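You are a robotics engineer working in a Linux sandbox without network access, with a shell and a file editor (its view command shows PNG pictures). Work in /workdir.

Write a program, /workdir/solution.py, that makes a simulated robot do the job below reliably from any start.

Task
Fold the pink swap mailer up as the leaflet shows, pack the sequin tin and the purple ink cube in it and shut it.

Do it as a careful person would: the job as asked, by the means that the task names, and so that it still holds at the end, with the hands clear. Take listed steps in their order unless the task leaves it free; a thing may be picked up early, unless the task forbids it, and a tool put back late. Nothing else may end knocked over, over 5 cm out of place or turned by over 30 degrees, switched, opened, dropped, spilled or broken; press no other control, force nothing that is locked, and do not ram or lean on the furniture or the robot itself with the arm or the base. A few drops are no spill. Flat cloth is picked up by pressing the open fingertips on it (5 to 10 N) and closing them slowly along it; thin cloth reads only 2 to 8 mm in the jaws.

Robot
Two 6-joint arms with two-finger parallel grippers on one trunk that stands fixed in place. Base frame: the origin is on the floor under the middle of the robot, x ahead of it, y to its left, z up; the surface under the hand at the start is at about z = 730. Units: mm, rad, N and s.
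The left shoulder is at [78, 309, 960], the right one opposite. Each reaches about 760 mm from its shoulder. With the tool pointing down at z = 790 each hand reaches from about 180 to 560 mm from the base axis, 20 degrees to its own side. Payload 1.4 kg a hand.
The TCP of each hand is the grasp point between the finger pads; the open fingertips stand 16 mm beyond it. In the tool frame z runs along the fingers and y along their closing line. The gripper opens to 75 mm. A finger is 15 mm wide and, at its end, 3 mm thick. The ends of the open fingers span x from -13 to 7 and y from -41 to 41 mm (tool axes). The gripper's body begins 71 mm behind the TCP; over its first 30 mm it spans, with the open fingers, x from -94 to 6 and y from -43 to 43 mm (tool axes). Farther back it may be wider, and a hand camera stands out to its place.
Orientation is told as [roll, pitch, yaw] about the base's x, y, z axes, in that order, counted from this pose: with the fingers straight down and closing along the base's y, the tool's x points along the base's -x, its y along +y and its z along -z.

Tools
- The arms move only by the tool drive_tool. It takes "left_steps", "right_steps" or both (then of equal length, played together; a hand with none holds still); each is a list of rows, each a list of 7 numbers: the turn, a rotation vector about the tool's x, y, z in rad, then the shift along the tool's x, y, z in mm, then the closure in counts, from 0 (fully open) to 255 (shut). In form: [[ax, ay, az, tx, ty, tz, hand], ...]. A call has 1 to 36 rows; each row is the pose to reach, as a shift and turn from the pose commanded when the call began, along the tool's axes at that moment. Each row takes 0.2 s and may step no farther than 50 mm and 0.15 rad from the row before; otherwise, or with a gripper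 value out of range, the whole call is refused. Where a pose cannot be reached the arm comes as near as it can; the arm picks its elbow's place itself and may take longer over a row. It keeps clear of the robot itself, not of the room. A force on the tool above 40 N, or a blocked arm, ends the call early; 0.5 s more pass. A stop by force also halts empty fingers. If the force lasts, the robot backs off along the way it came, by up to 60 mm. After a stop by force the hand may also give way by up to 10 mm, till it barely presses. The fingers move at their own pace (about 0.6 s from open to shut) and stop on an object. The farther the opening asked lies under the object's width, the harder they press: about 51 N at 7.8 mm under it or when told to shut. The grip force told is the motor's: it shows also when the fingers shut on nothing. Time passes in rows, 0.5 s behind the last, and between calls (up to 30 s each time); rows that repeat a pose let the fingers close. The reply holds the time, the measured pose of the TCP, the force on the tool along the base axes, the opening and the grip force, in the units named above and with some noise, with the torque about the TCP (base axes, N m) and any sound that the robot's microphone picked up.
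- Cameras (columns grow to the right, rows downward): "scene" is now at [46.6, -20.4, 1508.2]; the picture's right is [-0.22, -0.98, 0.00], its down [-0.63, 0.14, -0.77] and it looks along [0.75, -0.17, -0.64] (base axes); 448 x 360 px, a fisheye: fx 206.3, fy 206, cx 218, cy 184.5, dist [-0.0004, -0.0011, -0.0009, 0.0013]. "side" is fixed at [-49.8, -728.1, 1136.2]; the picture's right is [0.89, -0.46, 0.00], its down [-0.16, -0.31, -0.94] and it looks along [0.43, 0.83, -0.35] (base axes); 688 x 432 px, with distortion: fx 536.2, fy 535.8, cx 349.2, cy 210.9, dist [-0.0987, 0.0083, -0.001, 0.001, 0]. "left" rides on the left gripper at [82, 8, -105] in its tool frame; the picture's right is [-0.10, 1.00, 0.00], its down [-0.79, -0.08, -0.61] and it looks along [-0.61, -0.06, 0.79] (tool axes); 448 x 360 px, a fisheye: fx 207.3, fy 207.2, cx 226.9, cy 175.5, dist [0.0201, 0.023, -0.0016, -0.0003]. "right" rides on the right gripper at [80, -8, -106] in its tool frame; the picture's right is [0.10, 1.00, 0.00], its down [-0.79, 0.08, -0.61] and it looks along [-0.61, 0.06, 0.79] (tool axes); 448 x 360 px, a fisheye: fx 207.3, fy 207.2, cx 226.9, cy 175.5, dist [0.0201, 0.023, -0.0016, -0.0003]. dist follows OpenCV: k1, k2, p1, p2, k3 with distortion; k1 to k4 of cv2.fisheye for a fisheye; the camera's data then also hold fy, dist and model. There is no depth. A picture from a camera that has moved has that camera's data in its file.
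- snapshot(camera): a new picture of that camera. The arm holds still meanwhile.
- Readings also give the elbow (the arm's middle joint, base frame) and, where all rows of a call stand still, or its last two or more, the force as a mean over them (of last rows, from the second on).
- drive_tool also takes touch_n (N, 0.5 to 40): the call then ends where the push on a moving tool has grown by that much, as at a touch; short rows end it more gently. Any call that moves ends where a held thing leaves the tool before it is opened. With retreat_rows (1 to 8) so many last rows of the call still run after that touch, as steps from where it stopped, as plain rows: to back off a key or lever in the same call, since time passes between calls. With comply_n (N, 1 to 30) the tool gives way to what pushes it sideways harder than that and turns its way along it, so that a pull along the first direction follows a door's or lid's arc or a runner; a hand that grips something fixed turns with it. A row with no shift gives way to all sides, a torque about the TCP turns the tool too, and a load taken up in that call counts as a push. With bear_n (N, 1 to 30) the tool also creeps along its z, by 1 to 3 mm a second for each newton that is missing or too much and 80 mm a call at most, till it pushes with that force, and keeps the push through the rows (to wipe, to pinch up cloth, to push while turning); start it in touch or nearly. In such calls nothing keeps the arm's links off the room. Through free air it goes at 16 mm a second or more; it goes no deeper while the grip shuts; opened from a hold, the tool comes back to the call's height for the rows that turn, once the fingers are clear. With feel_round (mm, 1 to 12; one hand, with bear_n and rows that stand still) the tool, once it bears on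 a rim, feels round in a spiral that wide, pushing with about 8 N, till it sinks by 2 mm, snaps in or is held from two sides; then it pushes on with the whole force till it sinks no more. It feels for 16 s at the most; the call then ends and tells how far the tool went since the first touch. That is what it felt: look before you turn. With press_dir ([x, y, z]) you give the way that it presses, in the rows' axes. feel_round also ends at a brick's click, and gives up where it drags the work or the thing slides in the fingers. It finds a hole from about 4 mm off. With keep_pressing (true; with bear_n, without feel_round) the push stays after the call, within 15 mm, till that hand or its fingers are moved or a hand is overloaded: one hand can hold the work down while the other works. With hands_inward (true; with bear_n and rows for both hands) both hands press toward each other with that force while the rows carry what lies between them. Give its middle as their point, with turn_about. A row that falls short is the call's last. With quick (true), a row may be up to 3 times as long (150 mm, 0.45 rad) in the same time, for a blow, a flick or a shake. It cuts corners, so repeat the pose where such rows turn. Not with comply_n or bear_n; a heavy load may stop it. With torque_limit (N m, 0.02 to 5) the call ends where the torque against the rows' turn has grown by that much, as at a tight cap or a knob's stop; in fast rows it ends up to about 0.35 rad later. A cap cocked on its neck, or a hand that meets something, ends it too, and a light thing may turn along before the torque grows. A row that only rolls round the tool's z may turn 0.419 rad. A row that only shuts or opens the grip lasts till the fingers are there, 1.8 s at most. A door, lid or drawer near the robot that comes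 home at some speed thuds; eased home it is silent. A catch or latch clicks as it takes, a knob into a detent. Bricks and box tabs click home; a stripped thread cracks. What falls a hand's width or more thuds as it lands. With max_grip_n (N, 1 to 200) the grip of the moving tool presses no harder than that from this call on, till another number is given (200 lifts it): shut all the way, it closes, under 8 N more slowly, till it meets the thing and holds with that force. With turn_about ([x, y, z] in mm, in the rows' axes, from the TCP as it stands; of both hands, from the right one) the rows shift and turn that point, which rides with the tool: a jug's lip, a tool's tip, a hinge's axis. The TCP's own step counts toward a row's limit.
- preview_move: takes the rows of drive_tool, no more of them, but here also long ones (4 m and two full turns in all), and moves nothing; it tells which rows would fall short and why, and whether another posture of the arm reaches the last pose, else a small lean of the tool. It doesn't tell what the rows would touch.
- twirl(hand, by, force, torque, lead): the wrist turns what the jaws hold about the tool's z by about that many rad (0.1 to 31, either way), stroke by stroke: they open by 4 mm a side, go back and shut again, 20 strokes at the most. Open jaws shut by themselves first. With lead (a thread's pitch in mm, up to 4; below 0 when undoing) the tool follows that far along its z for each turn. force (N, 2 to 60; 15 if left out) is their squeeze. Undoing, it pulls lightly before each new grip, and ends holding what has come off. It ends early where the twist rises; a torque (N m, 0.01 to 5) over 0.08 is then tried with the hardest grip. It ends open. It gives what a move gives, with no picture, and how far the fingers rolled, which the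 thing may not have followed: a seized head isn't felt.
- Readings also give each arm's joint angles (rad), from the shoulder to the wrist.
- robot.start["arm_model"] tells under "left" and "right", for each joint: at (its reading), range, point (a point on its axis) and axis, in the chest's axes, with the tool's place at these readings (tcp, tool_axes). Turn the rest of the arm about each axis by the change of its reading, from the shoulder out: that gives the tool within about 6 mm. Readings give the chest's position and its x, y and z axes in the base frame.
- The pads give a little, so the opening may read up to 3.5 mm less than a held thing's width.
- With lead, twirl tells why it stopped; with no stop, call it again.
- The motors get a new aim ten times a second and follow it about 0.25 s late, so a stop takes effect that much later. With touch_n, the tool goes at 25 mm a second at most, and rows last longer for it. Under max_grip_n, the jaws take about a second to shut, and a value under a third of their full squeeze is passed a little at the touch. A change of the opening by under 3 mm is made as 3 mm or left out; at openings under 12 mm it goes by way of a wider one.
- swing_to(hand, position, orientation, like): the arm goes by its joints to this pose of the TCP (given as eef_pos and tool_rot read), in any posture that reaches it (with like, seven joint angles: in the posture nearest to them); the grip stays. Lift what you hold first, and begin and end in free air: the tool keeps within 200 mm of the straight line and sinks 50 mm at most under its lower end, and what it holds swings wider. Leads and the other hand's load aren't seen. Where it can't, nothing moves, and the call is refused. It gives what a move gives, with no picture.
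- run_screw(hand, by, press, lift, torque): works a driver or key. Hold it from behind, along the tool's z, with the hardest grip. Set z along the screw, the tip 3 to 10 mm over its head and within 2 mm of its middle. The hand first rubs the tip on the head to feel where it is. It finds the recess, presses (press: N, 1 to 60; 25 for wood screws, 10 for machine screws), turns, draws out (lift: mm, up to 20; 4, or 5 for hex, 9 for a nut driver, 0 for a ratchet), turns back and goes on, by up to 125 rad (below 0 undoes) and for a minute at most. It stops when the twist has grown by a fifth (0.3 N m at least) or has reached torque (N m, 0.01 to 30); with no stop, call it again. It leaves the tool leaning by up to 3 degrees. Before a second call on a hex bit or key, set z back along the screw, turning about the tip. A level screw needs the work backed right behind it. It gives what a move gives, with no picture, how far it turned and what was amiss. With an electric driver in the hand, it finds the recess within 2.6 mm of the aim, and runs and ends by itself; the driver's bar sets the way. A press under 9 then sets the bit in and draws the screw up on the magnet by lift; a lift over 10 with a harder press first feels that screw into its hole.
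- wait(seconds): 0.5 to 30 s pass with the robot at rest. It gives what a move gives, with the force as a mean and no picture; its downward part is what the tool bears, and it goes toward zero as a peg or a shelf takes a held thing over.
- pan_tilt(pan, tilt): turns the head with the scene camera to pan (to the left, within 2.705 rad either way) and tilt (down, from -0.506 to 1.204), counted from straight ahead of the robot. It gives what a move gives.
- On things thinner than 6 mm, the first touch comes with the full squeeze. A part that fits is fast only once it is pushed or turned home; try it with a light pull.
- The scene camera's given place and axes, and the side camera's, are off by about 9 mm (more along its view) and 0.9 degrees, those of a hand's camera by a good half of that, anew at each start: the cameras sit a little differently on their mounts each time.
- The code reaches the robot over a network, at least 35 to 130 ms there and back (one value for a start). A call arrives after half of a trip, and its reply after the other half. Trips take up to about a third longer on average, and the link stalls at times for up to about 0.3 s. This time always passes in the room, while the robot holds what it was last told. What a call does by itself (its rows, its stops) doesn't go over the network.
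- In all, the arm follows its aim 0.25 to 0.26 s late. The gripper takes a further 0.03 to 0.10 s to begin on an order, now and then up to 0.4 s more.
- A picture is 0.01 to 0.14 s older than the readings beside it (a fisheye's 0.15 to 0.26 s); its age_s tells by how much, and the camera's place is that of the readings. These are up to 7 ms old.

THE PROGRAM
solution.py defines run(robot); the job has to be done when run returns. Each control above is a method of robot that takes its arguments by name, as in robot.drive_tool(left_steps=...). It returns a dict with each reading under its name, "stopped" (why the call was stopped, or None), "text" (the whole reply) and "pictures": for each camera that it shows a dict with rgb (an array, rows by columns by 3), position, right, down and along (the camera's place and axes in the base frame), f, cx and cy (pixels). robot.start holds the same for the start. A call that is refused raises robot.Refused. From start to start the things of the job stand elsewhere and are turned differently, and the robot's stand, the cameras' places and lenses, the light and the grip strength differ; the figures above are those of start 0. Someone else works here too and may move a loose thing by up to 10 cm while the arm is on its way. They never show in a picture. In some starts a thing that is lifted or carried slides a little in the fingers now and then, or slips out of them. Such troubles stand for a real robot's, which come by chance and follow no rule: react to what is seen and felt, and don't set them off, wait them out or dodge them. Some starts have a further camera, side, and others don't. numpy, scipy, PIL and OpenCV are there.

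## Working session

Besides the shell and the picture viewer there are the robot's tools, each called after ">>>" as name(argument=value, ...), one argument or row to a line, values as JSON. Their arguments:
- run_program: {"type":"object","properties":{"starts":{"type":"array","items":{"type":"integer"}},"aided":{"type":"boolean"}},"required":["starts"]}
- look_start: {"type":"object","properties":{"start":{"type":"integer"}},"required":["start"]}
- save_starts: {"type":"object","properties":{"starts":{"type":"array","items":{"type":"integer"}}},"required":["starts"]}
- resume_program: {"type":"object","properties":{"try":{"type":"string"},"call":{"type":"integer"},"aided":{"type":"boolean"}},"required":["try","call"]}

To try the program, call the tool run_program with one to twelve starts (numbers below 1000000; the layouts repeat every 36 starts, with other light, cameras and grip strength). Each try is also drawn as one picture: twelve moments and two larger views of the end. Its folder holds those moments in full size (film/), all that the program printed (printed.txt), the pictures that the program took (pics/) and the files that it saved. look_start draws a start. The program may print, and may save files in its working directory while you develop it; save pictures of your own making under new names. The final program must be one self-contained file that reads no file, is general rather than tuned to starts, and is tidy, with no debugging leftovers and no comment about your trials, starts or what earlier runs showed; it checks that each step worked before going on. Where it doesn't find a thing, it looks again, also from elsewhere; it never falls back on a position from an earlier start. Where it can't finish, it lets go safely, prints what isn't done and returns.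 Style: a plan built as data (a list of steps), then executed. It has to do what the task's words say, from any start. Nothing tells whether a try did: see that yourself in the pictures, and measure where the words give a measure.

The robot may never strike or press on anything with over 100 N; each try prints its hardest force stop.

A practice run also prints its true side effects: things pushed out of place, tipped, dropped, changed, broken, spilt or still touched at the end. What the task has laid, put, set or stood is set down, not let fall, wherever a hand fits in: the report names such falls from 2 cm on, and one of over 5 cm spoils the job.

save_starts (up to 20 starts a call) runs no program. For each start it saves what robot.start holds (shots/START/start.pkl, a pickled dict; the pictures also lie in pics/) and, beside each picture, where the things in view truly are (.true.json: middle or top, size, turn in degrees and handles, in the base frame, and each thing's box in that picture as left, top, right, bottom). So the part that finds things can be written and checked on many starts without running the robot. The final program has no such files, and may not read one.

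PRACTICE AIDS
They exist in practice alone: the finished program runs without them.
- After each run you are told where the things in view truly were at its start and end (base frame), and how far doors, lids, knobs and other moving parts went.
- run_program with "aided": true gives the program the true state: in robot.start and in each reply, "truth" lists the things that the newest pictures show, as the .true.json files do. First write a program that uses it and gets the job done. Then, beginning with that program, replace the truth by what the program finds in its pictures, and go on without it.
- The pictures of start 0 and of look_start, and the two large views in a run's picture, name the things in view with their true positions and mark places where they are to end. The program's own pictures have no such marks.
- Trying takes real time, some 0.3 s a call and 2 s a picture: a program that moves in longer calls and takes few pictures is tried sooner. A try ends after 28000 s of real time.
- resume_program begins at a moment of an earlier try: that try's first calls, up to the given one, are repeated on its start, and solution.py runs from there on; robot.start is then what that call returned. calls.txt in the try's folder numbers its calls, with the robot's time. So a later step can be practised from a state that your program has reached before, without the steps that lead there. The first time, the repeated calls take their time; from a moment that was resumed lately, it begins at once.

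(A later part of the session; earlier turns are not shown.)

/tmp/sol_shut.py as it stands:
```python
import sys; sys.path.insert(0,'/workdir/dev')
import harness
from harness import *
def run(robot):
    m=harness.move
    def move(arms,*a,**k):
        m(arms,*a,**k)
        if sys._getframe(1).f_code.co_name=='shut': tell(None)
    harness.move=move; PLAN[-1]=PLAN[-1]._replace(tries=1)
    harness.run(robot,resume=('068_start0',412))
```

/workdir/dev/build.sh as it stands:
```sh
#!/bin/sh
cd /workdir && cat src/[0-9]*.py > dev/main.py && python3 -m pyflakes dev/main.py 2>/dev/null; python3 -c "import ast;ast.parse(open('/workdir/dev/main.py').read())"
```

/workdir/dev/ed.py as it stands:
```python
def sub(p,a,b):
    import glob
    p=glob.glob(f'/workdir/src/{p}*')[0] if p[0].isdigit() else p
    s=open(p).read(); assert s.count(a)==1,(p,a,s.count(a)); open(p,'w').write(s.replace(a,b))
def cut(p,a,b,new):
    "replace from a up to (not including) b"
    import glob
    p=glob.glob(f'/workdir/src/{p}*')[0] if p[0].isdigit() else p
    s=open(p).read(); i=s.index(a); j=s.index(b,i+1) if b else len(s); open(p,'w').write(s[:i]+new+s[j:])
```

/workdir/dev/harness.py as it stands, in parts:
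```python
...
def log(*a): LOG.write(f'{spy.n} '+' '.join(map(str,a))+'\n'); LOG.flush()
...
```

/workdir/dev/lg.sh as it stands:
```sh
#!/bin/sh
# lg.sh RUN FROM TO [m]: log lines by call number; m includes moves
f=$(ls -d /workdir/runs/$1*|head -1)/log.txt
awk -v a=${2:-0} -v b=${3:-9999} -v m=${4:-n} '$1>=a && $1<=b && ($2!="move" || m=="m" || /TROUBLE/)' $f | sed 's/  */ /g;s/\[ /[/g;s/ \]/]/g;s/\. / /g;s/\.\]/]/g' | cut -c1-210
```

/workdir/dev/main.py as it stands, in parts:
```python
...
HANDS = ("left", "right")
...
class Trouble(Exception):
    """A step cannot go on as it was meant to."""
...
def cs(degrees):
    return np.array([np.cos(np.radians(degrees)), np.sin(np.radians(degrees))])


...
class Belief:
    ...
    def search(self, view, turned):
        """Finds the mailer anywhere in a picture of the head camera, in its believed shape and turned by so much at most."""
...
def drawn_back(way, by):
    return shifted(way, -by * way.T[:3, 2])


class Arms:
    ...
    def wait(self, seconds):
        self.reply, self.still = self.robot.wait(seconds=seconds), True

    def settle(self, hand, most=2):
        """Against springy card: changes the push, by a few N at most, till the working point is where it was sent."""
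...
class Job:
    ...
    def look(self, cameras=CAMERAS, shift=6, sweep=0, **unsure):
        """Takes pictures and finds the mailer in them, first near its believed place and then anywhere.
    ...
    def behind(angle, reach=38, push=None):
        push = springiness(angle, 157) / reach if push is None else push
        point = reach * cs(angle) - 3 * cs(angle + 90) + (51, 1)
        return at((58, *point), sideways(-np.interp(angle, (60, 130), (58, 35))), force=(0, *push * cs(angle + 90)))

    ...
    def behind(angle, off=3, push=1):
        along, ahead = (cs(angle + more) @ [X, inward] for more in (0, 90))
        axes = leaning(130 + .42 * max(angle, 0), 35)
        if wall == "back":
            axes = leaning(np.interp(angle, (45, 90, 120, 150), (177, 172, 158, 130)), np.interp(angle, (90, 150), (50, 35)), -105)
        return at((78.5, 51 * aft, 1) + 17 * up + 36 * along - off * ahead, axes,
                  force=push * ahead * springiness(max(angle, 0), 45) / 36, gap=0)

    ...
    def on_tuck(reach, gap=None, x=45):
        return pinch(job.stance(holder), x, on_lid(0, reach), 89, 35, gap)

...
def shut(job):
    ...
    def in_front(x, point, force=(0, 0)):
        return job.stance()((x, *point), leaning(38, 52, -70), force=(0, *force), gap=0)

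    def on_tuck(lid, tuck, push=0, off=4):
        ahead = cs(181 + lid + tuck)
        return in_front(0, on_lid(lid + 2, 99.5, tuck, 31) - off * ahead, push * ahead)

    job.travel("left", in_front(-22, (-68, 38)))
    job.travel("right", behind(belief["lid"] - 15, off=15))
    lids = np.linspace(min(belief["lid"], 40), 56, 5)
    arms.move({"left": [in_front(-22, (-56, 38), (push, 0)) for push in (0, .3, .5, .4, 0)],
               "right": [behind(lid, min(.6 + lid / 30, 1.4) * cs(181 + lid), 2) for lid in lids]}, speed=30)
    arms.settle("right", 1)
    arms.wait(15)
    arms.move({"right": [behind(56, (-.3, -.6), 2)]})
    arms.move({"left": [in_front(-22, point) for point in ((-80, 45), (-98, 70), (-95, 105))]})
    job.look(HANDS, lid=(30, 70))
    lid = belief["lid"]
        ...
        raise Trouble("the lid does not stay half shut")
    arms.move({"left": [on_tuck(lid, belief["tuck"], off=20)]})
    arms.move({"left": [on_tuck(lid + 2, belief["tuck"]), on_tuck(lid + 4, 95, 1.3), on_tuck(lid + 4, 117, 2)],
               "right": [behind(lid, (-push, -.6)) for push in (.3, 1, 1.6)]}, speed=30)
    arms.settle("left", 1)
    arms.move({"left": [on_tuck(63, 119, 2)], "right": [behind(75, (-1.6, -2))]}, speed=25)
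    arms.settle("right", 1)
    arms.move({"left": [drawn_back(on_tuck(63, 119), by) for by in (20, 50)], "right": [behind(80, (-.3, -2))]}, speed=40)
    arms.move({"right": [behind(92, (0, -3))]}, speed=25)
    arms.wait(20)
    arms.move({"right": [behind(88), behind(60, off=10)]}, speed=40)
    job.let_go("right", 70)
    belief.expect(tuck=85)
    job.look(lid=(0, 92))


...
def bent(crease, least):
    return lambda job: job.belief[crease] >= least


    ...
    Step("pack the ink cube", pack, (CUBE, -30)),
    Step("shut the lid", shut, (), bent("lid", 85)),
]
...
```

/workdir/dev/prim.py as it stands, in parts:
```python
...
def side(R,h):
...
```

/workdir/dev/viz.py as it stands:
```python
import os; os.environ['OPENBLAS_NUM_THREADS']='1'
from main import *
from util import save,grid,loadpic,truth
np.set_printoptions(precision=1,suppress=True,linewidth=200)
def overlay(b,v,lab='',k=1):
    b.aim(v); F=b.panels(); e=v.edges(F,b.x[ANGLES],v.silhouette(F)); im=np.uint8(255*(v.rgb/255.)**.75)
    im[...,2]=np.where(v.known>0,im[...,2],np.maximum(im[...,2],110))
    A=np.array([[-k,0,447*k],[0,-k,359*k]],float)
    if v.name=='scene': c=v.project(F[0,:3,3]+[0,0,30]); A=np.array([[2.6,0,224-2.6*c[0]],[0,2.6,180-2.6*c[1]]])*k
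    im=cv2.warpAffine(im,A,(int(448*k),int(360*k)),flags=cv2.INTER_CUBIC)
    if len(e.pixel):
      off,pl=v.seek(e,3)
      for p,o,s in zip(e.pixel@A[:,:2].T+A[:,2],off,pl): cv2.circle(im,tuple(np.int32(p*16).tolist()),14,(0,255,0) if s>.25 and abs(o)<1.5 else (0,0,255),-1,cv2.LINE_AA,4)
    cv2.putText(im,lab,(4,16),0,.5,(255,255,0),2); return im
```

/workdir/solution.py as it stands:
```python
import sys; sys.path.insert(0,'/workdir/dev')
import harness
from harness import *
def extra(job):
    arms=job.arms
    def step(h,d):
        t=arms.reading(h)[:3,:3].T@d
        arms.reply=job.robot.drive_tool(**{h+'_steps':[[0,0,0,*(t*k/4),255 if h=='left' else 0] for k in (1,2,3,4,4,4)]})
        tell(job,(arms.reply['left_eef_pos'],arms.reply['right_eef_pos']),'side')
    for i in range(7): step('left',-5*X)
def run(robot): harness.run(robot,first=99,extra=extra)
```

```bash
cd /workdir && sh dev/lg.sh 073 0 9999 m | head -30; python3 - <<'EOF'
import cv2,glob,numpy as np
fs=sorted(glob.glob('/workdir/runs/073_start0/pics/*side.png'))
cv2.imwrite('/tmp/a.png',np.hstack([cv2.resize(cv2.imread(f)[150:290,310:490],None,fx=3,fy=3,interpolation=cv2.INTER_CUBIC) for f in (fs[0],fs[-1])]))
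EOF
```

```text
2 TRUE ([358.5, 22.7, 780.4], [465.4, -9.4, 797.9]) ([424.0, -2.0, 731.0], -91.0, 0) L=52 B=92 T=72 RW=94 LW=92
4 TRUE ([353.8, 22.0, 779.7], [465.4, -9.4, 797.9]) ([420.0, -2.0, 731.0], -91.0, 0) L=49 B=92 T=72 RW=94 LW=92
6 TRUE ([349.1, 22.7, 779.0], [465.4, -9.4, 797.9]) ([415.0, -1.0, 731.0], -90.0, 0) L=45 B=92 T=72 RW=94 LW=92
8 TRUE ([345.1, 22.8, 779.3], [465.4, -9.4, 797.9]) ([412.0, -1.0, 731.0], -89.0, 0) L=42 B=92 RW=94 T=72 LW=92
10 TRUE ([339.7, 22.3, 780.1], [465.4, -9.4, 797.9]) ([409.0, -1.0, 731.0], -88.0, 0) L=38 B=92 RW=94 T=72 LW=92
12 TRUE ([335.8, 23.6, 780.3], [465.4, -9.4, 797.9]) ([409.0, -1.0, 731.0], -88.0, 0) L=38 B=92 RW=94 T=72 LW=92
14 TRUE ([329.7, 22.9, 780.5], [465.4, -9.4, 797.9]) ([409.0, -1.0, 731.0], -88.0, 0) L=38 B=92 RW=94 T=72 LW=92
14 END sim 765 real 24 cpu 0 pics 7
```

View /tmp/a.png

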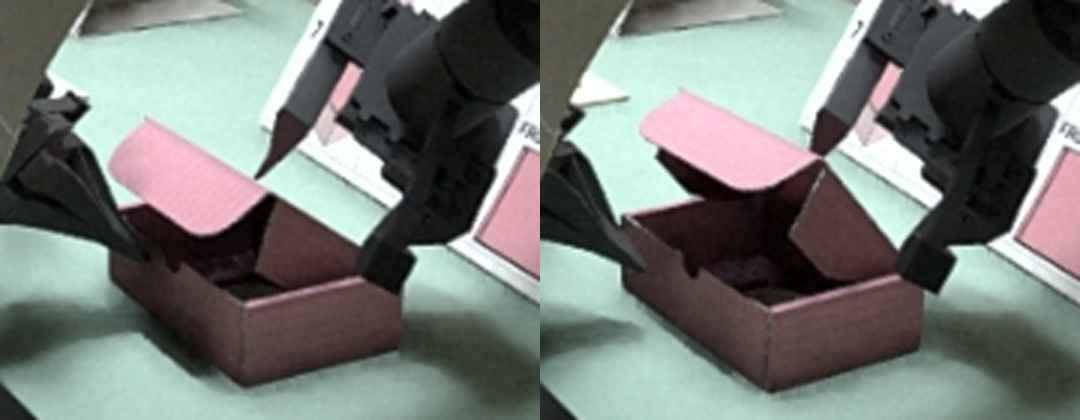

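```bash
cd /workdir && cp /tmp/sol_shut.py solution.py
cat > /tmp/e.py <<'EOF'
import sys; sys.path.insert(0,'/workdir/dev')
from ed import *
cut('88','    lids = np.linspace','    arms.move({"right": [behind(92','''    lids = np.linspace(min(belief["lid"], 40), 62, 5)
    arms.move({"left": [in_front(-22, (-56, 38), (push, 0)) for push in (0, .3, .5, .4, 0)],
               "right": [behind(lid, min(.6 + lid / 30, 1.4) * cs(181 + lid), 2) for lid in lids]}, speed=30)
    arms.wait(10)
    arms.move({"right": [behind(55, (-.3, -.6), 2)], "left": [in_front(-22, (-85, 40))]}, speed=12)
    arms.move({"left": [in_front(-22, point) for point in ((-100, 70), (-95, 115))]})
    job.look(HANDS, shift=10, lid=(25, 65))
    lid = belief["lid"]
    if not 30 < lid < 62:
        raise Trouble("the lid does not stay half shut")
    arms.move({"left": [on_tuck(lid, belief["tuck"], off=20)], "right": [behind(lid - 3)]}, speed=60)
    arms.move({"left": [on_tuck(lid + 2, belief["tuck"]), on_tuck(lid + 6, 95, 1.3), on_tuck(lid + 6, 117, 2)],
               "right": [behind(lid + 2 * push, (-push, -.3)) for push in (0, .5, 1)]}, speed=30)
    arms.settle("left", 1)
    arms.move({"left": [on_tuck(58, 118, 2), on_tuck(63, 119, 2)],
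               "right": [behind(60, (-1.6, -1.4)), behind(75, (-1.6, -2))]}, speed=25)
    arms.settle("right", 1)
    arms.move({"left": [drawn_back(on_tuck(63, 119), by) for by in (20, 50)], "right": [behind(80, (-.3, -2))]}, speed=40)
''')
EOF
python3 /tmp/e.py && sh dev/build.sh
```

```text
(no output)
```

>>> resume_program(
  try="068_start0",
  call=412,
  aided=true,
)

```text
start 0: the program ran to its end; ended at 790 s after 38 calls; force stops 0; side effects: none; picture: runs/074_start0/film.png
truly, at the start (base frame, mm): pink swap mailer middle [412.0, -37.0, 731.0], turned 48.0 degrees; sequin tin middle [276.0, -311.0, 739.0], turned 41.0 degrees; pink swap mailer inside top [409.0, -35.0, 732.0], turned 48.0 degrees; purple ink cube middle [468.0, 210.0, 739.0], turned -111.0 degrees; pink swap mailer left front ear middle [399.0, -161.0, 731.0], turned to -0.0 degrees (shut 90.0, open 0.0); pink swap mailer left inner wall middle [307.0, -153.0, 731.0], turned to -0.0 degrees (shut 90.0, open 0.0); pink swap mailer left wall top middle [324.0, -134.0, 731.0], turned to -0.0 degrees (shut 90.0, open 0.0); pink swap mailer left outer wall middle [342.0, -115.0, 731.0], turned to -0.0 degrees (shut 90.0, open 0.0); teal pennant middle [282.0, 485.0, 738.0], turned -90.0 degrees; purple pennant middle [352.0, 460.0, 738.0], turned -90.0 degrees; pink swap mailer front wall middle [468.0, -87.0, 731.0], turned to 0.0 degrees (shut 90.0, open 0.0); pink swap mailer left back ear middle [291.0, -62.0, 731.0], turned to 0.0 degrees (shut 90.0, open 0.0); yellow pennant middle [352.0, 535.0, 738.0], turned -90.0 degrees; pink pennant middle [282.0, 585.0, 738.0], turned -90.0 degrees; beige release board middle [387.0, 532.0, 732.0], turned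 -90.0 degrees; letter r sticker middle [422.0, 485.0, 738.0], turned -90.0 degrees
truly, at the end (base frame, mm): pink swap mailer middle [404.0, 5.0, 731.0], turned -89.0 degrees; sequin tin middle [396.0, -18.0, 741.0], turned -24.0 degrees; purple ink cube middle [398.0, 32.0, 741.0], turned -90.0 degrees; pink swap mailer right wall top middle [405.0, -74.0, 779.0], turned to 88.7 degrees (shut 90.0, open 0.0); pink swap mailer front wall middle [353.0, 4.0, 755.0], turned to 89.0 degrees (shut 90.0, open 0.0); pink swap mailer right lid wing middle [404.0, -66.0, 759.0], turned to 93.6 degrees (shut 90.0, open 0.0); pink swap mailer tuck flap middle [355.0, 4.0, 754.0], turned to 88.6 degrees (shut 90.0, open 0.0); pink swap mailer right inner wall middle [405.0, -71.0, 756.0], turned to 90.4 degrees (shut 90.0, open 0.0); pink swap mailer right outer wall middle [405.0, -76.0, 755.0], turned to 89.4 degrees (shut 90.0, open 0.0); pink swap mailer lid middle [404.0, 5.0, 777.0], turned to 90.9 degrees (shut 90.0, open 0.0); pink swap mailer left wall top middle [403.0, 84.0, 779.0], turned to 88.3 degrees (shut 90.0, open 0.0); pink swap mailer left lid wing middle [402.0, 77.0, 759.0], turned to 91.8 degrees (shut 90.0, open 0.0); pink swap mailer back wall middle [454.0, 6.0, 755.0], turned to 91.5 degrees (shut 90.0, open 0.0); pink swap mailer left inner wall middle [403.0, 81.0, 756.0], turned to 90.8 degrees (shut 90.0, open 0.0); pink swap mailer left outer wall middle [403.0, 86.0, 755.0], turned to 89.4 degrees (shut 90.0, open 0.0); mailer leaflet middle [692.0, 68.0, 863.0], turned -96.0 degrees
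truly, parts that move: pink swap mailer left front ear turns from 90 (shut) to 0 (open) degrees: -0 at the start, -0 to 89.4 on the way, 89.4 at the end; pink swap mailer left inner wall turns from 90 (shut) to 0 (open) degrees: -0 at the start, -0 to 90.8 on the way, 90.8 at the end; pink swap mailer left wall top turns from 90 (shut) to 0 (open) degrees: -0 at the start, -0 to 88.3 on the way, 88.3 at the end; pink swap mailer left outer wall turns from 90 (shut) to 0 (open) degrees: -0 at the start, -0 to 89.4 on the way, 89.4 at the end; pink swap mailer front wall turns from 90 (shut) to 0 (open) degrees: 0 at the start, 0 to 90.8 on the way, 89 at the end; pink swap mailer left back ear turns from 90 (shut) to 0 (open) degrees: 0 at the start, 0 to 0 on the way, 0 at the end; pink swap mailer left lid wing turns from 90 (shut) to 0 (open) degrees: 91.8 at the start, 91.8 to 91.8 on the way, 91.8 at the end; pink swap mailer lid turns from 90 (shut) to 0 (open) degrees: -13.4 at the start, -13.4 to 90.9 on the way, 90.9 at the end
```

```bash
cd /workdir && sh dev/lg.sh 074 0 9999 m | head -30
```

```text
412 STEP 24 shut the lid
417 look shut:1501 lrs [0.89] [430 2 -90] d [0.7 5.5 -0.1] L=-12 T=73 LW=93/92 RW=96 
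420 move move:7 l lag [-0.9 2.7 0.3] F [0.1 -1.1 -0.2] g 0.0 r lag [2.1 -4.2 -3.3] F [0.2 1.1 1.3] g 74.9
421 TRUE ([425.0, -2.0, 731.0], -92.0, 0) L=54 B=92 T=72 RW=94 LW=92
423 move move:7 r lag [0.2 1.4 0.2] F [-0.2 -0.5 0.2] g 74.9 l lag [-0.3 -0.9 1.5] F [0 -0.3 -0.9] g 0.0
424 TRUE ([405.0, 0.0, 731.0], -89.0, 0) L=38 B=92 RW=94 T=72 LW=92
425 move move:7 l lag [-0.9 1.5 0.4] F [0.6 -0.6 -1.6] g 0.0
426 TRUE ([405.0, 0.0, 731.0], -89.0, 0) L=38 B=92 T=72 RW=94 LW=92
429 look shut:1523 lr [0.88] [407 6 -89] d [1.9 5.9 0.2] L=38/38 T=73/72 LW=91/92 RW=92/94 
430 move move:7 l lag [-2.3 1.6 -0.4] F [-0.9 -2.7 -0.4] g 0.0 r lag [0.5 -1.9 0.2] F [-1.5 0.6 -0.4] g 74.9
431 TRUE ([402.0, 0.0, 731.0], -88.0, 0) L=32 T=72 RW=94 LW=92
432 move move:7 l lag [-1.1 -2 -3] F [-0.6 -1.9 2] g 0.0 r lag [0.2 -0.8 1.6] F [-0.5 2.6 0.5] g 74.9
433 TRUE ([405.0, 2.0, 731.0], -85.0, 0) T=122 L=40 RW=94 LW=92
435 move move:7 l lag [3.3 2.9 6.4] F [-1 -3 -1.3] g 0.0 r lag [3.1 3.6 -4] F [0.4 3.7 2.8] g 74.9
436 TRUE ([403.0, 3.0, 731.0], -86.0, 0) T=129 L=71 B=92 RW=94 LW=92
439 move move:7 l lag [-2 -0.2 1.1] F [1.4 0.7 -1.9] g 0.0 r lag [1.8 2 1.1] F [-0.4 0.1 1.6] g 74.9
440 TRUE ([406.0, 5.0, 731.0], -89.0, 0) L=81 B=92 RW=94 T=97 LW=92
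441 move move:7 r lag [-0.8 3.3 0.9] F [-0.1 1.8 3.9] g 74.9
442 TRUE ([405.0, 5.0, 731.0], -89.0, 0) L=91 RW=94 T=89 LW=92
444 move move:7 r lag [2.1 0.2 -1.2] F [0.6 -2 1.3] g 74.9
445 TRUE ([404.0, 5.0, 731.0], -89.0, 0) L=91 RW=94 T=89 LW=92
446 move move:7 r lag [-2.1 2.7 4.9] F [-0.1 1.2 -0.3] g 74.9
450 look shut:1540 lrs [0.97] [405 10 -88] d [1.4 5.5 0.5] L=87/91 T=88/89 LW=91/92 RW=92/94 
450 END sim 790 real 101 cpu 3 pics 17
```

```bash
cd /workdir
cat > /tmp/e.py <<'EOF'
import sys; sys.path.insert(0,'/workdir/dev')
from ed import *
sub('88','on_tuck(lid + 6, 117, 2)','on_tuck(lid + 6, 115, 1.8)')
sub('88','[on_tuck(58, 118, 2), on_tuck(63, 119, 2)]','[on_tuck(58, 115, 1.8), on_tuck(63, 115, 1.8)]')
sub('88','on_tuck(63, 119)','on_tuck(63, 115)')
sub('99','bent("lid", 85)','bent("lid", 82)')
EOF
python3 /tmp/e.py && sh dev/build.sh
cat > dev/wrap.py <<'EOF'
import sys; sys.path.insert(0,'/workdir/dev')
import harness
def run(robot): harness.run(robot)
EOF
cp dev/wrap.py solution.py
cat > dev/sm.py <<'EOF'
import sys,glob,re
KEY={'crease the front':'F','crease the back':'B','raise the back':'B','raise the front':'B','right back ear':'RBE','right front ear':'RFE','left back ear':'LBE','left front ear':'LFE','right wing':'RW','left wing':'LW','tuck flap':'T','shut':'L'}
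for d in sorted(glob.glob(f'/workdir/runs/{sys.argv[1]}*'),key=lambda s:int(s.split('start')[1])):
    out=[];cur=None;last='';multi=0;end=''
    for l in list(open(d+'/log.txt'))+['0 STEP 99 x']:
        w=l.split()
        if w[1]=='STEP':
            if cur:
                m=re.search(rf' {cur}=(\S+)',last); out.append(f'{cur}{m[1] if m else "?"}')
            cur=next((v for k,v in KEY.items() if k in l),None)
        elif w[1]=='look': last=l; multi+=bool(re.search(r'\[[\d.]+, ',l))
        elif w[1]=='END': end=' '.join(w[2:])
    print(d.split('start')[1]+':',' '.join(out),f'| searches {multi}',end)
EOF
```

```text
(no output)
```

>>> run_program(
  starts=[1,2,3,4,5,6],
  aided=true,
)

```text
start 1: the program ran to its end; ended at 811 s after 436 calls; force stops 0; side effects: swap box on the floor; swap tin on the floor; swap ink on the floor; picture: runs/075_start1/film.png
truly, at the start (base frame, mm): pink swap mailer middle [507.0, -92.0, 731.0], turned -25.0 degrees; sequin tin middle [376.0, -281.0, 739.0], turned -133.0 degrees; pink swap mailer inside top [509.0, -88.0, 732.0], turned -25.0 degrees; purple ink cube middle [418.0, 294.0, 739.0], turned -170.0 degrees; pink swap mailer left front ear middle [385.0, -116.0, 731.0], turned to -0.0 degrees (shut 90.0, open 0.0); pink swap mailer left inner wall middle [365.0, -25.0, 731.0], turned to -0.0 degrees (shut 90.0, open 0.0); pink swap mailer front wall middle [475.0, -160.0, 731.0], turned to 0.0 degrees (shut 90.0, open 0.0); pink swap mailer left wall top middle [388.0, -36.0, 731.0], turned to -0.0 degrees (shut 90.0, open 0.0); pink swap mailer left outer wall middle [412.0, -47.0, 731.0], turned to -0.0 degrees (shut 90.0, open 0.0); pink swap mailer left back ear middle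 [447.0, 17.0, 731.0], turned to 0.0 degrees (shut 90.0, open 0.0); pink swap mailer left lid wing middle [490.0, 83.0, 731.0], turned to 0.0 degrees (shut 90.0, open 0.0); pink swap mailer right front ear middle [566.0, -201.0, 731.0], turned to -0.0 degrees (shut 90.0, open 0.0); pink swap mailer back wall middle [539.0, -24.0, 731.0], turned to -0.0 degrees (shut 90.0, open 0.0); pink swap mailer right outer wall middle [602.0, -137.0, 731.0], turned to -0.0 degrees (shut 90.0, open 0.0); pink swap mailer lid middle [570.0, 43.0, 731.0], turned to -0.0 degrees (shut 90.0, open 0.0); pink swap mailer right wall top middle [626.0, -148.0, 731.0], turned to -0.0 degrees (shut 90.0, open 0.0)
truly, at the end (base frame, mm): pink swap mailer middle [355.0, -33.0, 69.0], turned -10.0 degrees; sequin tin middle [489.0, -234.0, 9.0], turned 118.0 degrees; pink swap mailer inside top [355.0, -36.0, 72.0], turned -10.0 degrees; purple ink cube middle [387.0, -163.0, 9.0], turned 173.0 degrees; teal pennant middle [382.0, 535.0, 738.0], turned -90.0 degrees; purple pennant middle [452.0, 510.0, 738.0], turned -90.0 degrees; yellow pennant middle [452.0, 585.0, 738.0], turned -90.0 degrees; pink pennant middle [382.0, 635.0, 738.0], turned -90.0 degrees; letter r sticker middle [522.0, 535.0, 738.0], turned -90.0 degrees; beige release board middle [487.0, 582.0, 732.0], turned -90.0 degrees; letter t sticker middle [592.0, 510.0, 738.0], turned -90.0 degrees; letter c sticker middle [522.0, 635.0, 738.0], turned -90.0 degrees; letter u sticker middle [592.0, 585.0, 738.0], turned -90.0 degrees
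truly, parts that move: pink swap mailer left front ear turns from 90 (shut) to 0 (open) degrees: -0 at the start, -0 to 155 on the way, 89.4 at the end; pink swap mailer left inner wall turns from 90 (shut) to 0 (open) degrees: -0 at the start, -0 to 108 on the way, 91.1 at the end; pink swap mailer front wall turns from 90 (shut) to 0 (open) degrees: 0 at the start, 0 to 91.6 on the way, 90.9 at the end; pink swap mailer left wall top turns from 90 (shut) to 0 (open) degrees: -0 at the start, -0 to 103.3 on the way, 88 at the end; pink swap mailer left outer wall turns from 90 (shut) to 0 (open) degrees: -0 at the start, -0 to 90.5 on the way, 89.4 at the end; pink swap mailer left back ear turns from 90 (shut) to 0 (open) degrees: 0 at the start, -60.1 to 148.2 on the way, 89.4 at the end; pink swap mailer left lid wing turns from 90 (shut) to 0 (open) degrees: 0 at the start, 0 to 160 on the way, 88.1 at the end; pink swap mailer right front ear turns from 90 (shut) to 0 (open) degrees: -0 at the start, -0.3 to 153.6 on the way, 89.4 at the end
412 shut the lid: the mailer is not seen well enough
428 shut the lid: an arm would come too near the robot itself
436 shut the lid: the mailer is not seen well enough
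FAILED 24 shut the lid

start 2: the program ran to its end; ended at 285 s after 181 calls; force stops 0; side effects: none; picture: runs/075_start2/film.png
truly, at the start (base frame, mm): pink swap mailer middle [389.0, 27.0, 731.0], turned -57.0 degrees; sequin tin middle [431.0, -280.0, 739.0], turned 89.0 degrees; pink swap mailer inside top [393.0, 29.0, 732.0], turned -57.0 degrees; purple ink cube middle [520.0, 297.0, 739.0], turned 111.0 degrees; pink swap mailer right front ear middle [381.0, -97.0, 731.0], turned to -0.0 degrees (shut 90.0, open 0.0); pink swap mailer front wall middle [326.0, -14.0, 731.0], turned to 0.0 degrees (shut 90.0, open 0.0); pink swap mailer right outer wall middle [446.0, -62.0, 731.0], turned to -0.0 degrees (shut 90.0, open 0.0); pink swap mailer right wall top middle [460.0, -84.0, 731.0], turned to -0.0 degrees (shut 90.0, open 0.0); pink swap mailer right inner wall middle [474.0, -106.0, 731.0], turned to -0.0 degrees (shut 90.0, open 0.0); pink swap mailer left front ear middle [274.0, 72.0, 731.0], turned to -0.0 degrees (shut 90.0, open 0.0); teal pennant middle [332.0, 485.0, 738.0], turned -90.0 degrees; pink swap mailer right back ear middle [505.0, -19.0, 731.0], turned to 0.0 degrees (shut 90.0, open 0.0); pink swap mailer back wall middle [453.0, 67.0, 731.0], turned to -0.0 degrees (shut 90.0, open 0.0); pink pennant middle [332.0, 585.0, 738.0], turned -90.0 degrees; pink swap mailer left outer wall middle [333.0, 115.0, 731.0], turned to -0.0 degrees (shut 90.0, open 0.0); purple pennant middle [402.0, 460.0, 738.0], turned -90.0 degrees
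truly, at the end (base frame, mm): pink swap mailer middle [393.0, -21.0, 731.0], turned 1.0 degrees; sequin tin middle [439.0, -296.0, 739.0], turned 89.0 degrees; pink swap mailer inside top [393.0, -17.0, 732.0], turned 1.0 degrees; purple ink cube middle [520.0, 297.0, 739.0], turned 111.0 degrees; pink swap mailer tuck flap middle [391.0, 160.0, 830.0], turned to -0.7 degrees (shut 90.0, open 0.0); pink swap mailer lid middle [391.0, 111.0, 778.0], turned to 34.1 degrees (shut 90.0, open 0.0); pink swap mailer right lid wing middle [481.0, 114.0, 780.0], turned to 0.0 degrees (shut 90.0, open 0.0); pink swap mailer left lid wing middle [301.0, 112.0, 780.0], turned to 0.0 degrees (shut 90.0, open 0.0); pink swap mailer back wall middle [392.0, 54.0, 736.0], turned to 13.0 degrees (shut 90.0, open 0.0); pink swap mailer right back ear middle [492.0, 53.0, 736.0], turned to 0.1 degrees (shut 90.0, open 0.0); pink swap mailer left back ear middle [292.0, 51.0, 736.0], turned to 1.2 degrees (shut 90.0, open 0.0); pink swap mailer right outer wall middle [498.0, -19.0, 731.0], turned to 0.6 degrees (shut 90.0, open 0.0); pink swap mailer left outer wall middle [288.0, -22.0, 731.0], turned to 0.8 degrees (shut 90.0, open 0.0); pink swap mailer right wall top middle [524.0, -19.0, 732.0], turned to 0.0 degrees (shut 90.0, open 0.0); purple pennant middle [402.0, 460.0, 738.0], turned -90.0 degrees; pink swap mailer left wall top middle [262.0, -22.0, 732.0], turned to 0.2 degrees (shut 90.0, open 0.0)
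truly, parts that move: pink swap mailer right front ear turns from 90 (shut) to 0 (open) degrees: -0 at the start, -0 to 0.2 on the way, 0.2 at the end; pink swap mailer front wall turns from 90 (shut) to 0 (open) degrees: 0 at the start, 0 to 40.4 on the way, 21 at the end; pink swap mailer right outer wall turns from 90 (shut) to 0 (open) degrees: -0 at the start, -0.2 to 0.6 on the way, 0.6 at the end; pink swap mailer right wall top turns from 90 (shut) to 0 (open) degrees: -0 at the start, -0 to -0 on the way, 0 at the end; pink swap mailer right inner wall turns from 90 (shut) to 0 (open) degrees: -0 at the start, -0 to -0 on the way, 0 at the end; pink swap mailer left front ear turns from 90 (shut) to 0 (open) degrees: -0 at the start, -0 to 0.7 on the way, 0.7 at the end; pink swap mailer right back ear turns from 90 (shut) to 0 (open) degrees: 0 at the start, 0 to 0.1 on the way, 0.1 at the end; pink swap mailer back wall turns from 90 (shut) to 0 (open) degrees: -0 at the start, -0.2 to 49.1 on the way, 13 at the end
121 crease the front wall: row 1 steps farther than a row can; nothing moved
158 crease the back wall: it did not come out as it should
164 crease the back wall: the left hand has missed the card
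180 crease the back wall: the left hand has missed the card
FAILED 10 crease the back wall

start 3: the program ran to its end; ended at 939 s after 510 calls; force stops 0; side effects: none; picture: runs/075_start3/film.png
truly, at the start (base frame, mm): pink swap mailer middle [379.0, 140.0, 731.0], turned 154.0 degrees; sequin tin middle [322.0, -252.0, 739.0], turned 106.0 degrees; pink swap mailer inside top [377.0, 137.0, 732.0], turned 154.0 degrees; purple ink cube middle [318.0, 309.0, 739.0], turned -180.0 degrees; pink swap mailer right front ear middle [321.0, 250.0, 731.0], turned to -0.0 degrees (shut 90.0, open 0.0); pink swap mailer tuck flap middle [284.0, -57.0, 731.0], turned to -0.0 degrees (shut 90.0, open 0.0); pink swap mailer lid middle [315.0, 6.0, 731.0], turned to -0.0 degrees (shut 90.0, open 0.0); pink swap mailer right outer wall middle [285.0, 186.0, 731.0], turned to -0.0 degrees (shut 90.0, open 0.0); pink swap mailer right lid wing middle [233.0, 44.0, 731.0], turned to 0.0 degrees (shut 90.0, open 0.0); pink swap mailer right wall top middle [261.0, 197.0, 731.0], turned to -0.0 degrees (shut 90.0, open 0.0); pink swap mailer front wall middle [412.0, 208.0, 731.0], turned to 0.0 degrees (shut 90.0, open 0.0); pink swap mailer right inner wall middle [238.0, 209.0, 731.0], turned to -0.0 degrees (shut 90.0, open 0.0); pink swap mailer back wall middle [347.0, 73.0, 731.0], turned to -0.0 degrees (shut 90.0, open 0.0); pink swap mailer left lid wing middle [395.0, -34.0, 731.0], turned to 0.0 degrees (shut 90.0, open 0.0); pink swap mailer right back ear middle [257.0, 118.0, 731.0], turned to 0.0 degrees (shut 90.0, open 0.0); pink swap mailer left back ear middle [438.0, 31.0, 731.0], turned to 0.0 degrees (shut 90.0, open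 0.0)
truly, at the end (base frame, mm): pink swap mailer middle [406.0, 11.0, 731.0], turned -89.0 degrees; sequin tin middle [401.0, -14.0, 741.0], turned 70.0 degrees; pink swap mailer inside top [410.0, 11.0, 732.0], turned -89.0 degrees; purple ink cube middle [400.0, 39.0, 741.0], turned 90.0 degrees; pink swap mailer right wall top middle [407.0, -68.0, 779.0], turned to 90.0 degrees (shut 90.0, open 0.0); pink swap mailer right back ear middle [436.0, -67.0, 753.0], turned to 89.4 degrees (shut 90.0, open 0.0); pink swap mailer right lid wing middle [406.0, -62.0, 759.0], turned to 88.7 degrees (shut 90.0, open 0.0); pink swap mailer front wall middle [354.0, 10.0, 755.0], turned to 89.1 degrees (shut 90.0, open 0.0); pink swap mailer tuck flap middle [356.0, 10.0, 754.0], turned to 88.6 degrees (shut 90.0, open 0.0); pink swap mailer right inner wall middle [407.0, -65.0, 756.0], turned to 89.2 degrees (shut 90.0, open 0.0); pink swap mailer right outer wall middle [407.0, -70.0, 755.0], turned to 89.4 degrees (shut 90.0, open 0.0); pink swap mailer lid middle [406.0, 11.0, 777.0], turned to 90.9 degrees (shut 90.0, open 0.0); pink swap mailer left front ear middle [375.0, 89.0, 754.0], turned to 89.4 degrees (shut 90.0, open 0.0); pink swap mailer left wall top middle [404.0, 89.0, 779.0], turned to 89.0 degrees (shut 90.0, open 0.0); pink swap mailer back wall middle [456.0, 12.0, 755.0], turned to 91.4 degrees (shut 90.0, open 0.0); pink swap mailer right front ear middle [378.0, -68.0, 754.0], turned to 89.4 degrees (shut 90.0, open 0.0)
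truly, parts that move: pink swap mailer right front ear turns from 90 (shut) to 0 (open) degrees: -0 at the start, -0 to 155.4 on the way, 89.4 at the end; pink swap mailer tuck flap turns from 90 (shut) to 0 (open) degrees: -0 at the start, -10 to 121.2 on the way, 88.6 at the end; pink swap mailer lid turns from 90 (shut) to 0 (open) degrees: -0 at the start, -34.4 to 90.9 on the way, 90.9 at the end; pink swap mailer right outer wall turns from 90 (shut) to 0 (open) degrees: -0 at the start, -0 to 90.5 on the way, 89.4 at the end; pink swap mailer right lid wing turns from 90 (shut) to 0 (open) degrees: 0 at the start, 0 to 167.2 on the way, 88.7 at the end; pink swap mailer right wall top turns from 90 (shut) to 0 (open) degrees: -0 at the start, -0.5 to 102.7 on the way, 90 at the end; pink swap mailer front wall turns from 90 (shut) to 0 (open) degrees: 0 at the start, 0 to 90.9 on the way, 89.1 at the end; pink swap mailer right inner wall turns from 90 (shut) to 0 (open) degrees: -0 at the start, -0.5 to 104.1 on the way, 89.2 at the end
69 stand the sequin tin aside: stopped in row 4 (right hand): the held thing left the tool; the commanded pose is now the measured one
172 crease the front wall: row 1 steps farther than a row can; nothing moved
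371 fold the right wing: it did not come out as it should

start 4: the program ran to its end; ended at 838 s after 457 calls; force stops 0; side effects: none; picture: runs/075_start4/film.png
truly, at the start (base frame, mm): pink swap mailer middle [432.0, -82.0, 731.0], turned -164.0 degrees; sequin tin middle [594.0, -280.0, 739.0], turned 173.0 degrees; pink swap mailer inside top [433.0, -86.0, 732.0], turned -164.0 degrees; purple ink cube middle [531.0, 227.0, 739.0], turned 149.0 degrees; pink pennant middle [382.0, 535.0, 738.0], turned -90.0 degrees; teal pennant middle [382.0, 435.0, 738.0], turned -90.0 degrees; yellow pennant middle [452.0, 485.0, 738.0], turned -90.0 degrees; purple pennant middle [452.0, 410.0, 738.0], turned -90.0 degrees; beige release board middle [487.0, 482.0, 732.0], turned -90.0 degrees; letter c sticker middle [522.0, 535.0, 738.0], turned -90.0 degrees; letter r sticker middle [522.0, 435.0, 738.0], turned -90.0 degrees; letter u sticker middle [592.0, 485.0, 738.0], turned -90.0 degrees; letter t sticker middle [592.0, 410.0, 738.0], turned -90.0 degrees; layout page middle [482.0, 750.0, 731.0], turned -90.0 degrees; pink swap mailer right lid wing middle [387.0, -251.0, 731.0], turned to 0.0 degrees (shut 90.0, open 0.0); pink swap mailer tuck flap middle [492.0, -293.0, 731.0], turned to -0.0 degrees (shut 90.0, open 0.0)
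truly, at the end (base frame, mm): pink swap mailer middle [436.0, 3.0, 731.0], turned -89.0 degrees; sequin tin middle [623.0, -310.0, 739.0], turned 172.0 degrees; pink swap mailer inside top [440.0, 3.0, 732.0], turned -89.0 degrees; purple ink cube middle [579.0, 271.0, 739.0], turned 150.0 degrees; teal pennant middle [382.0, 435.0, 738.0], turned -90.0 degrees; mailer leaflet middle [813.0, -201.0, 863.0], turned -88.0 degrees; purple pennant middle [452.0, 410.0, 738.0], turned -90.0 degrees; pink pennant middle [382.0, 535.0, 738.0], turned -90.0 degrees; yellow pennant middle [452.0, 485.0, 738.0], turned -90.0 degrees; pink swap mailer right lid wing middle [483.0, -68.0, 833.0], turned to 91.4 degrees (shut 90.0, open 0.0); pink swap mailer right back ear middle [466.0, -75.0, 754.0], turned to 89.4 degrees (shut 90.0, open 0.0); beige release board middle [487.0, 482.0, 732.0], turned -90.0 degrees; pink swap mailer right wall top middle [437.0, -76.0, 779.0], turned to 87.9 degrees (shut 90.0, open 0.0); pink swap mailer right outer wall middle [437.0, -78.0, 755.0], turned to 89.4 degrees (shut 90.0, open 0.0); letter r sticker middle [522.0, 435.0, 738.0], turned -90.0 degrees; pink swap mailer right inner wall middle [437.0, -73.0, 756.0], turned to 91.2 degrees (shut 90.0, open 0.0)
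truly, parts that move: pink swap mailer right lid wing turns from 90 (shut) to 0 (open) degrees: 0 at the start, 0 to 167.3 on the way, 91.4 at the end; pink swap mailer tuck flap turns from 90 (shut) to 0 (open) degrees: -0 at the start, -8.5 to 121.2 on the way, 72 at the end; pink swap mailer right back ear turns from 90 (shut) to 0 (open) degrees: 0 at the start, -58 to 147.2 on the way, 89.4 at the end; pink swap mailer lid turns from 90 (shut) to 0 (open) degrees: -0 at the start, -36.9 to 16.8 on the way, -13.2 at the end; pink swap mailer right inner wall turns from 90 (shut) to 0 (open) degrees: -0 at the start, -0.9 to 108.5 on the way, 91.2 at the end; pink swap mailer right outer wall turns from 90 (shut) to 0 (open) degrees: -0 at the start, -0 to 90.5 on the way, 89.4 at the end; pink swap mailer right wall top turns from 90 (shut) to 0 (open) degrees: -0 at the start, -0.9 to 102.9 on the way, 87.9 at the end; pink swap mailer right front ear turns from 90 (shut) to 0 (open) degrees: -0 at the start, -0 to 155.2 on the way, 89.4 at the end
191 raise the back wall: it did not come out as it should
413 pack the sequin tin: the sequin tin is not found within reach
435 pack the sequin tin: the sequin tin is not found within reach
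457 pack the sequin tin: the sequin tin is not found within reach
FAILED 22 pack the sequin tin

start 5: the program ran to its end; ended at 138 s after 96 calls; force stops 0; side effects: swap ink is still touched; picture: runs/075_start5/film.png
truly, at the start (base frame, mm): pink swap mailer middle [443.0, -74.0, 731.0], turned 110.0 degrees; sequin tin middle [592.0, -319.0, 739.0], turned -104.0 degrees; pink swap mailer inside top [439.0, -76.0, 732.0], turned 110.0 degrees; purple ink cube middle [372.0, 326.0, 739.0], turned 123.0 degrees; pink swap mailer right inner wall middle [388.0, 73.0, 731.0], turned to 0.0 degrees (shut 90.0, open 0.0); pink swap mailer right wall top middle [397.0, 49.0, 731.0], turned to 0.0 degrees (shut 90.0, open 0.0); pink swap mailer right outer wall middle [406.0, 24.0, 731.0], turned to -0.0 degrees (shut 90.0, open 0.0); pink swap mailer right front ear middle [477.0, 46.0, 731.0], turned to -0.0 degrees (shut 90.0, open 0.0); pink swap mailer right back ear middle [339.0, -6.0, 731.0], turned to 0.0 degrees (shut 90.0, open 0.0); pink swap mailer right lid wing middle [270.0, -43.0, 731.0], turned to 0.0 degrees (shut 90.0, open 0.0); pink swap mailer front wall middle [513.0, -48.0, 731.0], turned to 0.0 degrees (shut 90.0, open 0.0); pink swap mailer back wall middle [373.0, -100.0, 731.0], turned to -0.0 degrees (shut 90.0, open 0.0); pink swap mailer lid middle [304.0, -126.0, 731.0], turned to -0.0 degrees (shut 90.0, open 0.0); pink swap mailer tuck flap middle [237.0, -151.0, 731.0], turned to -0.0 degrees (shut 90.0, open 0.0); pink swap mailer left lid wing middle [333.0, -211.0, 731.0], turned to 0.0 degrees (shut 90.0, open 0.0); pink swap mailer left outer wall middle [480.0, -172.0, 731.0], turned to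 -0.0 degrees (shut 90.0, open 0.0)
truly, at the end (base frame, mm): pink swap mailer middle [443.0, -74.0, 731.0], turned 110.0 degrees; sequin tin middle [592.0, -319.0, 739.0], turned -104.0 degrees; pink swap mailer inside top [439.0, -76.0, 732.0], turned 110.0 degrees; purple ink cube middle [310.0, 261.0, 740.0], turned 127.0 degrees; pink swap mailer right inner wall middle [388.0, 73.0, 731.0], turned to 0.0 degrees (shut 90.0, open 0.0); pink swap mailer right wall top middle [397.0, 49.0, 731.0], turned to 0.0 degrees (shut 90.0, open 0.0); pink swap mailer right outer wall middle [406.0, 24.0, 731.0], turned to -0.0 degrees (shut 90.0, open 0.0); pink swap mailer right back ear middle [339.0, -6.0, 731.0], turned to 0.0 degrees (shut 90.0, open 0.0); pink swap mailer right front ear middle [477.0, 46.0, 731.0], turned to -0.0 degrees (shut 90.0, open 0.0); purple pennant middle [452.0, 510.0, 738.0], turned -90.0 degrees; pink swap mailer left lid wing middle [333.0, -211.0, 731.0], turned to 0.0 degrees (shut 90.0, open 0.0); pink swap mailer right lid wing middle [270.0, -43.0, 731.0], turned to 0.0 degrees (shut 90.0, open 0.0); pink swap mailer left back ear middle [409.0, -194.0, 731.0], turned to 0.0 degrees (shut 90.0, open 0.0); pink swap mailer tuck flap middle [237.0, -151.0, 731.0], turned to -0.0 degrees (shut 90.0, open 0.0); pink swap mailer left inner wall middle [498.0, -221.0, 731.0], turned to -0.0 degrees (shut 90.0, open 0.0); letter r sticker middle [522.0, 535.0, 738.0], turned -90.0 degrees
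truly, parts that move: pink swap mailer right inner wall turns from 90 (shut) to 0 (open) degrees: 0 at the start, 0 to 0 on the way, 0 at the end; pink swap mailer right wall top turns from 90 (shut) to 0 (open) degrees: 0 at the start, 0 to 0 on the way, 0 at the end; pink swap mailer right outer wall turns from 90 (shut) to 0 (open) degrees: -0 at the start, -0 to -0 on the way, -0 at the end; pink swap mailer right front ear turns from 90 (shut) to 0 (open) degrees: -0 at the start, -0 to -0 on the way, -0 at the end; pink swap mailer right back ear turns from 90 (shut) to 0 (open) degrees: 0 at the start, 0 to 0 on the way, 0 at the end; pink swap mailer right lid wing turns from 90 (shut) to 0 (open) degrees: 0 at the start, 0 to 0 on the way, 0 at the end; pink swap mailer front wall turns from 90 (shut) to 0 (open) degrees: 0 at the start, 0 to 0 on the way, 0 at the end; pink swap mailer back wall turns from 90 (shut) to 0 (open) degrees: -0 at the start, -0 to -0 on the way, -0 at the end
56 stand the ink cube aside: an arm would come too near the robot itself
76 stand the ink cube aside: an arm would come too near the robot itself
96 stand the ink cube aside: an arm would come too near the robot itself
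FAILED 4 stand the ink cube aside

start 6: the program ran to its end; ended at 139 s after 102 calls; force stops 0; side effects: none; picture: runs/075_start6/film.png
truly, at the start (base frame, mm): pink swap mailer middle [353.0, 10.0, 731.0], turned -96.0 degrees; sequin tin middle [315.0, -257.0, 739.0], turned -69.0 degrees; pink swap mailer inside top [356.0, 9.0, 732.0], turned -96.0 degrees; purple ink cube middle [566.0, 202.0, 739.0], turned -54.0 degrees; teal pennant middle [332.0, 535.0, 738.0], turned -90.0 degrees; purple pennant middle [402.0, 510.0, 738.0], turned -90.0 degrees; yellow pennant middle [402.0, 585.0, 738.0], turned -90.0 degrees; pink pennant middle [332.0, 635.0, 738.0], turned -90.0 degrees; beige release board middle [437.0, 582.0, 732.0], turned -90.0 degrees; letter r sticker middle [472.0, 535.0, 738.0], turned -90.0 degrees; pink swap mailer right wall top middle [340.0, -121.0, 731.0], turned to -0.0 degrees (shut 90.0, open 0.0); pink swap mailer right inner wall middle [337.0, -146.0, 731.0], turned to -0.0 degrees (shut 90.0, open 0.0); pink swap mailer right outer wall middle [342.0, -95.0, 731.0], turned to -0.0 degrees (shut 90.0, open 0.0); pink swap mailer right front ear middle [270.0, -83.0, 731.0], turned to -0.0 degrees (shut 90.0, open 0.0); letter c sticker middle [472.0, 635.0, 738.0], turned -90.0 degrees; pink swap mailer right back ear middle [416.0, -97.0, 731.0], turned to 0.0 degrees (shut 90.0, open 0.0)
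truly, at the end (base frame, mm): pink swap mailer middle [353.0, 10.0, 731.0], turned -96.0 degrees; sequin tin middle [315.0, -257.0, 739.0], turned -69.0 degrees; pink swap mailer inside top [356.0, 9.0, 732.0], turned -96.0 degrees; purple ink cube middle [617.0, 236.0, 739.0], turned 37.0 degrees; pink swap mailer right inner wall middle [337.0, -146.0, 731.0], turned to -0.0 degrees (shut 90.0, open 0.0); pink swap mailer right wall top middle [340.0, -121.0, 731.0], turned to -0.0 degrees (shut 90.0, open 0.0); pink swap mailer right outer wall middle [342.0, -95.0, 731.0], turned to -0.0 degrees (shut 90.0, open 0.0); pink swap mailer right front ear middle [270.0, -83.0, 731.0], turned to -0.0 degrees (shut 90.0, open 0.0); pink swap mailer right back ear middle [416.0, -97.0, 731.0], turned to 0.0 degrees (shut 90.0, open 0.0); teal pennant middle [332.0, 535.0, 738.0], turned -90.0 degrees; purple pennant middle [402.0, 510.0, 738.0], turned -90.0 degrees; pink swap mailer right lid wing middle [494.0, -95.0, 731.0], turned to 0.0 degrees (shut 90.0, open 0.0); yellow pennant middle [402.0, 585.0, 738.0], turned -90.0 degrees; pink swap mailer front wall middle [278.0, 17.0, 731.0], turned to 0.0 degrees (shut 90.0, open 0.0); letter r sticker middle [472.0, 535.0, 738.0], turned -90.0 degrees; pink swap mailer back wall middle [427.0, 2.0, 731.0], turned to -0.0 degrees (shut 90.0, open 0.0)
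truly, parts that move: pink swap mailer right wall top turns from 90 (shut) to 0 (open) degrees: -0 at the start, -0 to -0 on the way, -0 at the end; pink swap mailer right inner wall turns from 90 (shut) to 0 (open) degrees: -0 at the start, -0 to -0 on the way, -0 at the end; pink swap mailer right outer wall turns from 90 (shut) to 0 (open) degrees: -0 at the start, -0 to -0 on the way, -0 at the end; pink swap mailer right front ear turns from 90 (shut) to 0 (open) degrees: -0 at the start, -0 to -0 on the way, -0 at the end; pink swap mailer right back ear turns from 90 (shut) to 0 (open) degrees: 0 at the start, 0 to 0 on the way, 0 at the end; pink swap mailer front wall turns from 90 (shut) to 0 (open) degrees: 0 at the start, 0 to 0 on the way, 0 at the end; pink swap mailer left inner wall turns from 90 (shut) to 0 (open) degrees: -0 at the start, -0 to -0 on the way, -0 at the end; pink swap mailer left wall top turns from 90 (shut) to 0 (open) degrees: -0 at the start, -0 to -0 on the way, -0 at the end
68 stand the sequin tin aside: the sequin tin is not found within reach
85 stand the sequin tin aside: the sequin tin is not found within reach
102 stand the sequin tin aside: the sequin tin is not found within reach
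FAILED 5 stand the sequin tin aside
```

```bash
cd /workdir; python3 dev/sm.py 075
```

```text
1: F26/32! B37/35 B95/95 B92/91 RBE87/82 RFE88/86 LBE90/82! LFE88/86 RW96/97 LW95/94 T75/73 L-4 | searches 2 sim 810 real 1038 cpu 39 pics 126
2: F34/21! B10 | searches 0 sim 285 real 246 cpu 17 pics 63
3: F34/32 B35/35 B96/96 B93/93 RBE86/82 RFE88/86 LBE91/83! LFE86/84 RW98/98 LW96/96 T72/71 L90/91 | searches 1 sim 938 real 1166 cpu 38 pics 148
4: F26/32 B36/36 B96/97 B94/92 RBE88/82 RFE88/86 LBE90/83! LFE87/86 RW97/98 LW98/96 T74/72 | searches 0 sim 838 real 1040 cpu 41 pics 138
5:  | searches 0 sim 138 real 97 cpu 11 pics 35
6:  | searches 0 sim 139 real 102 cpu 15 pics 41
```

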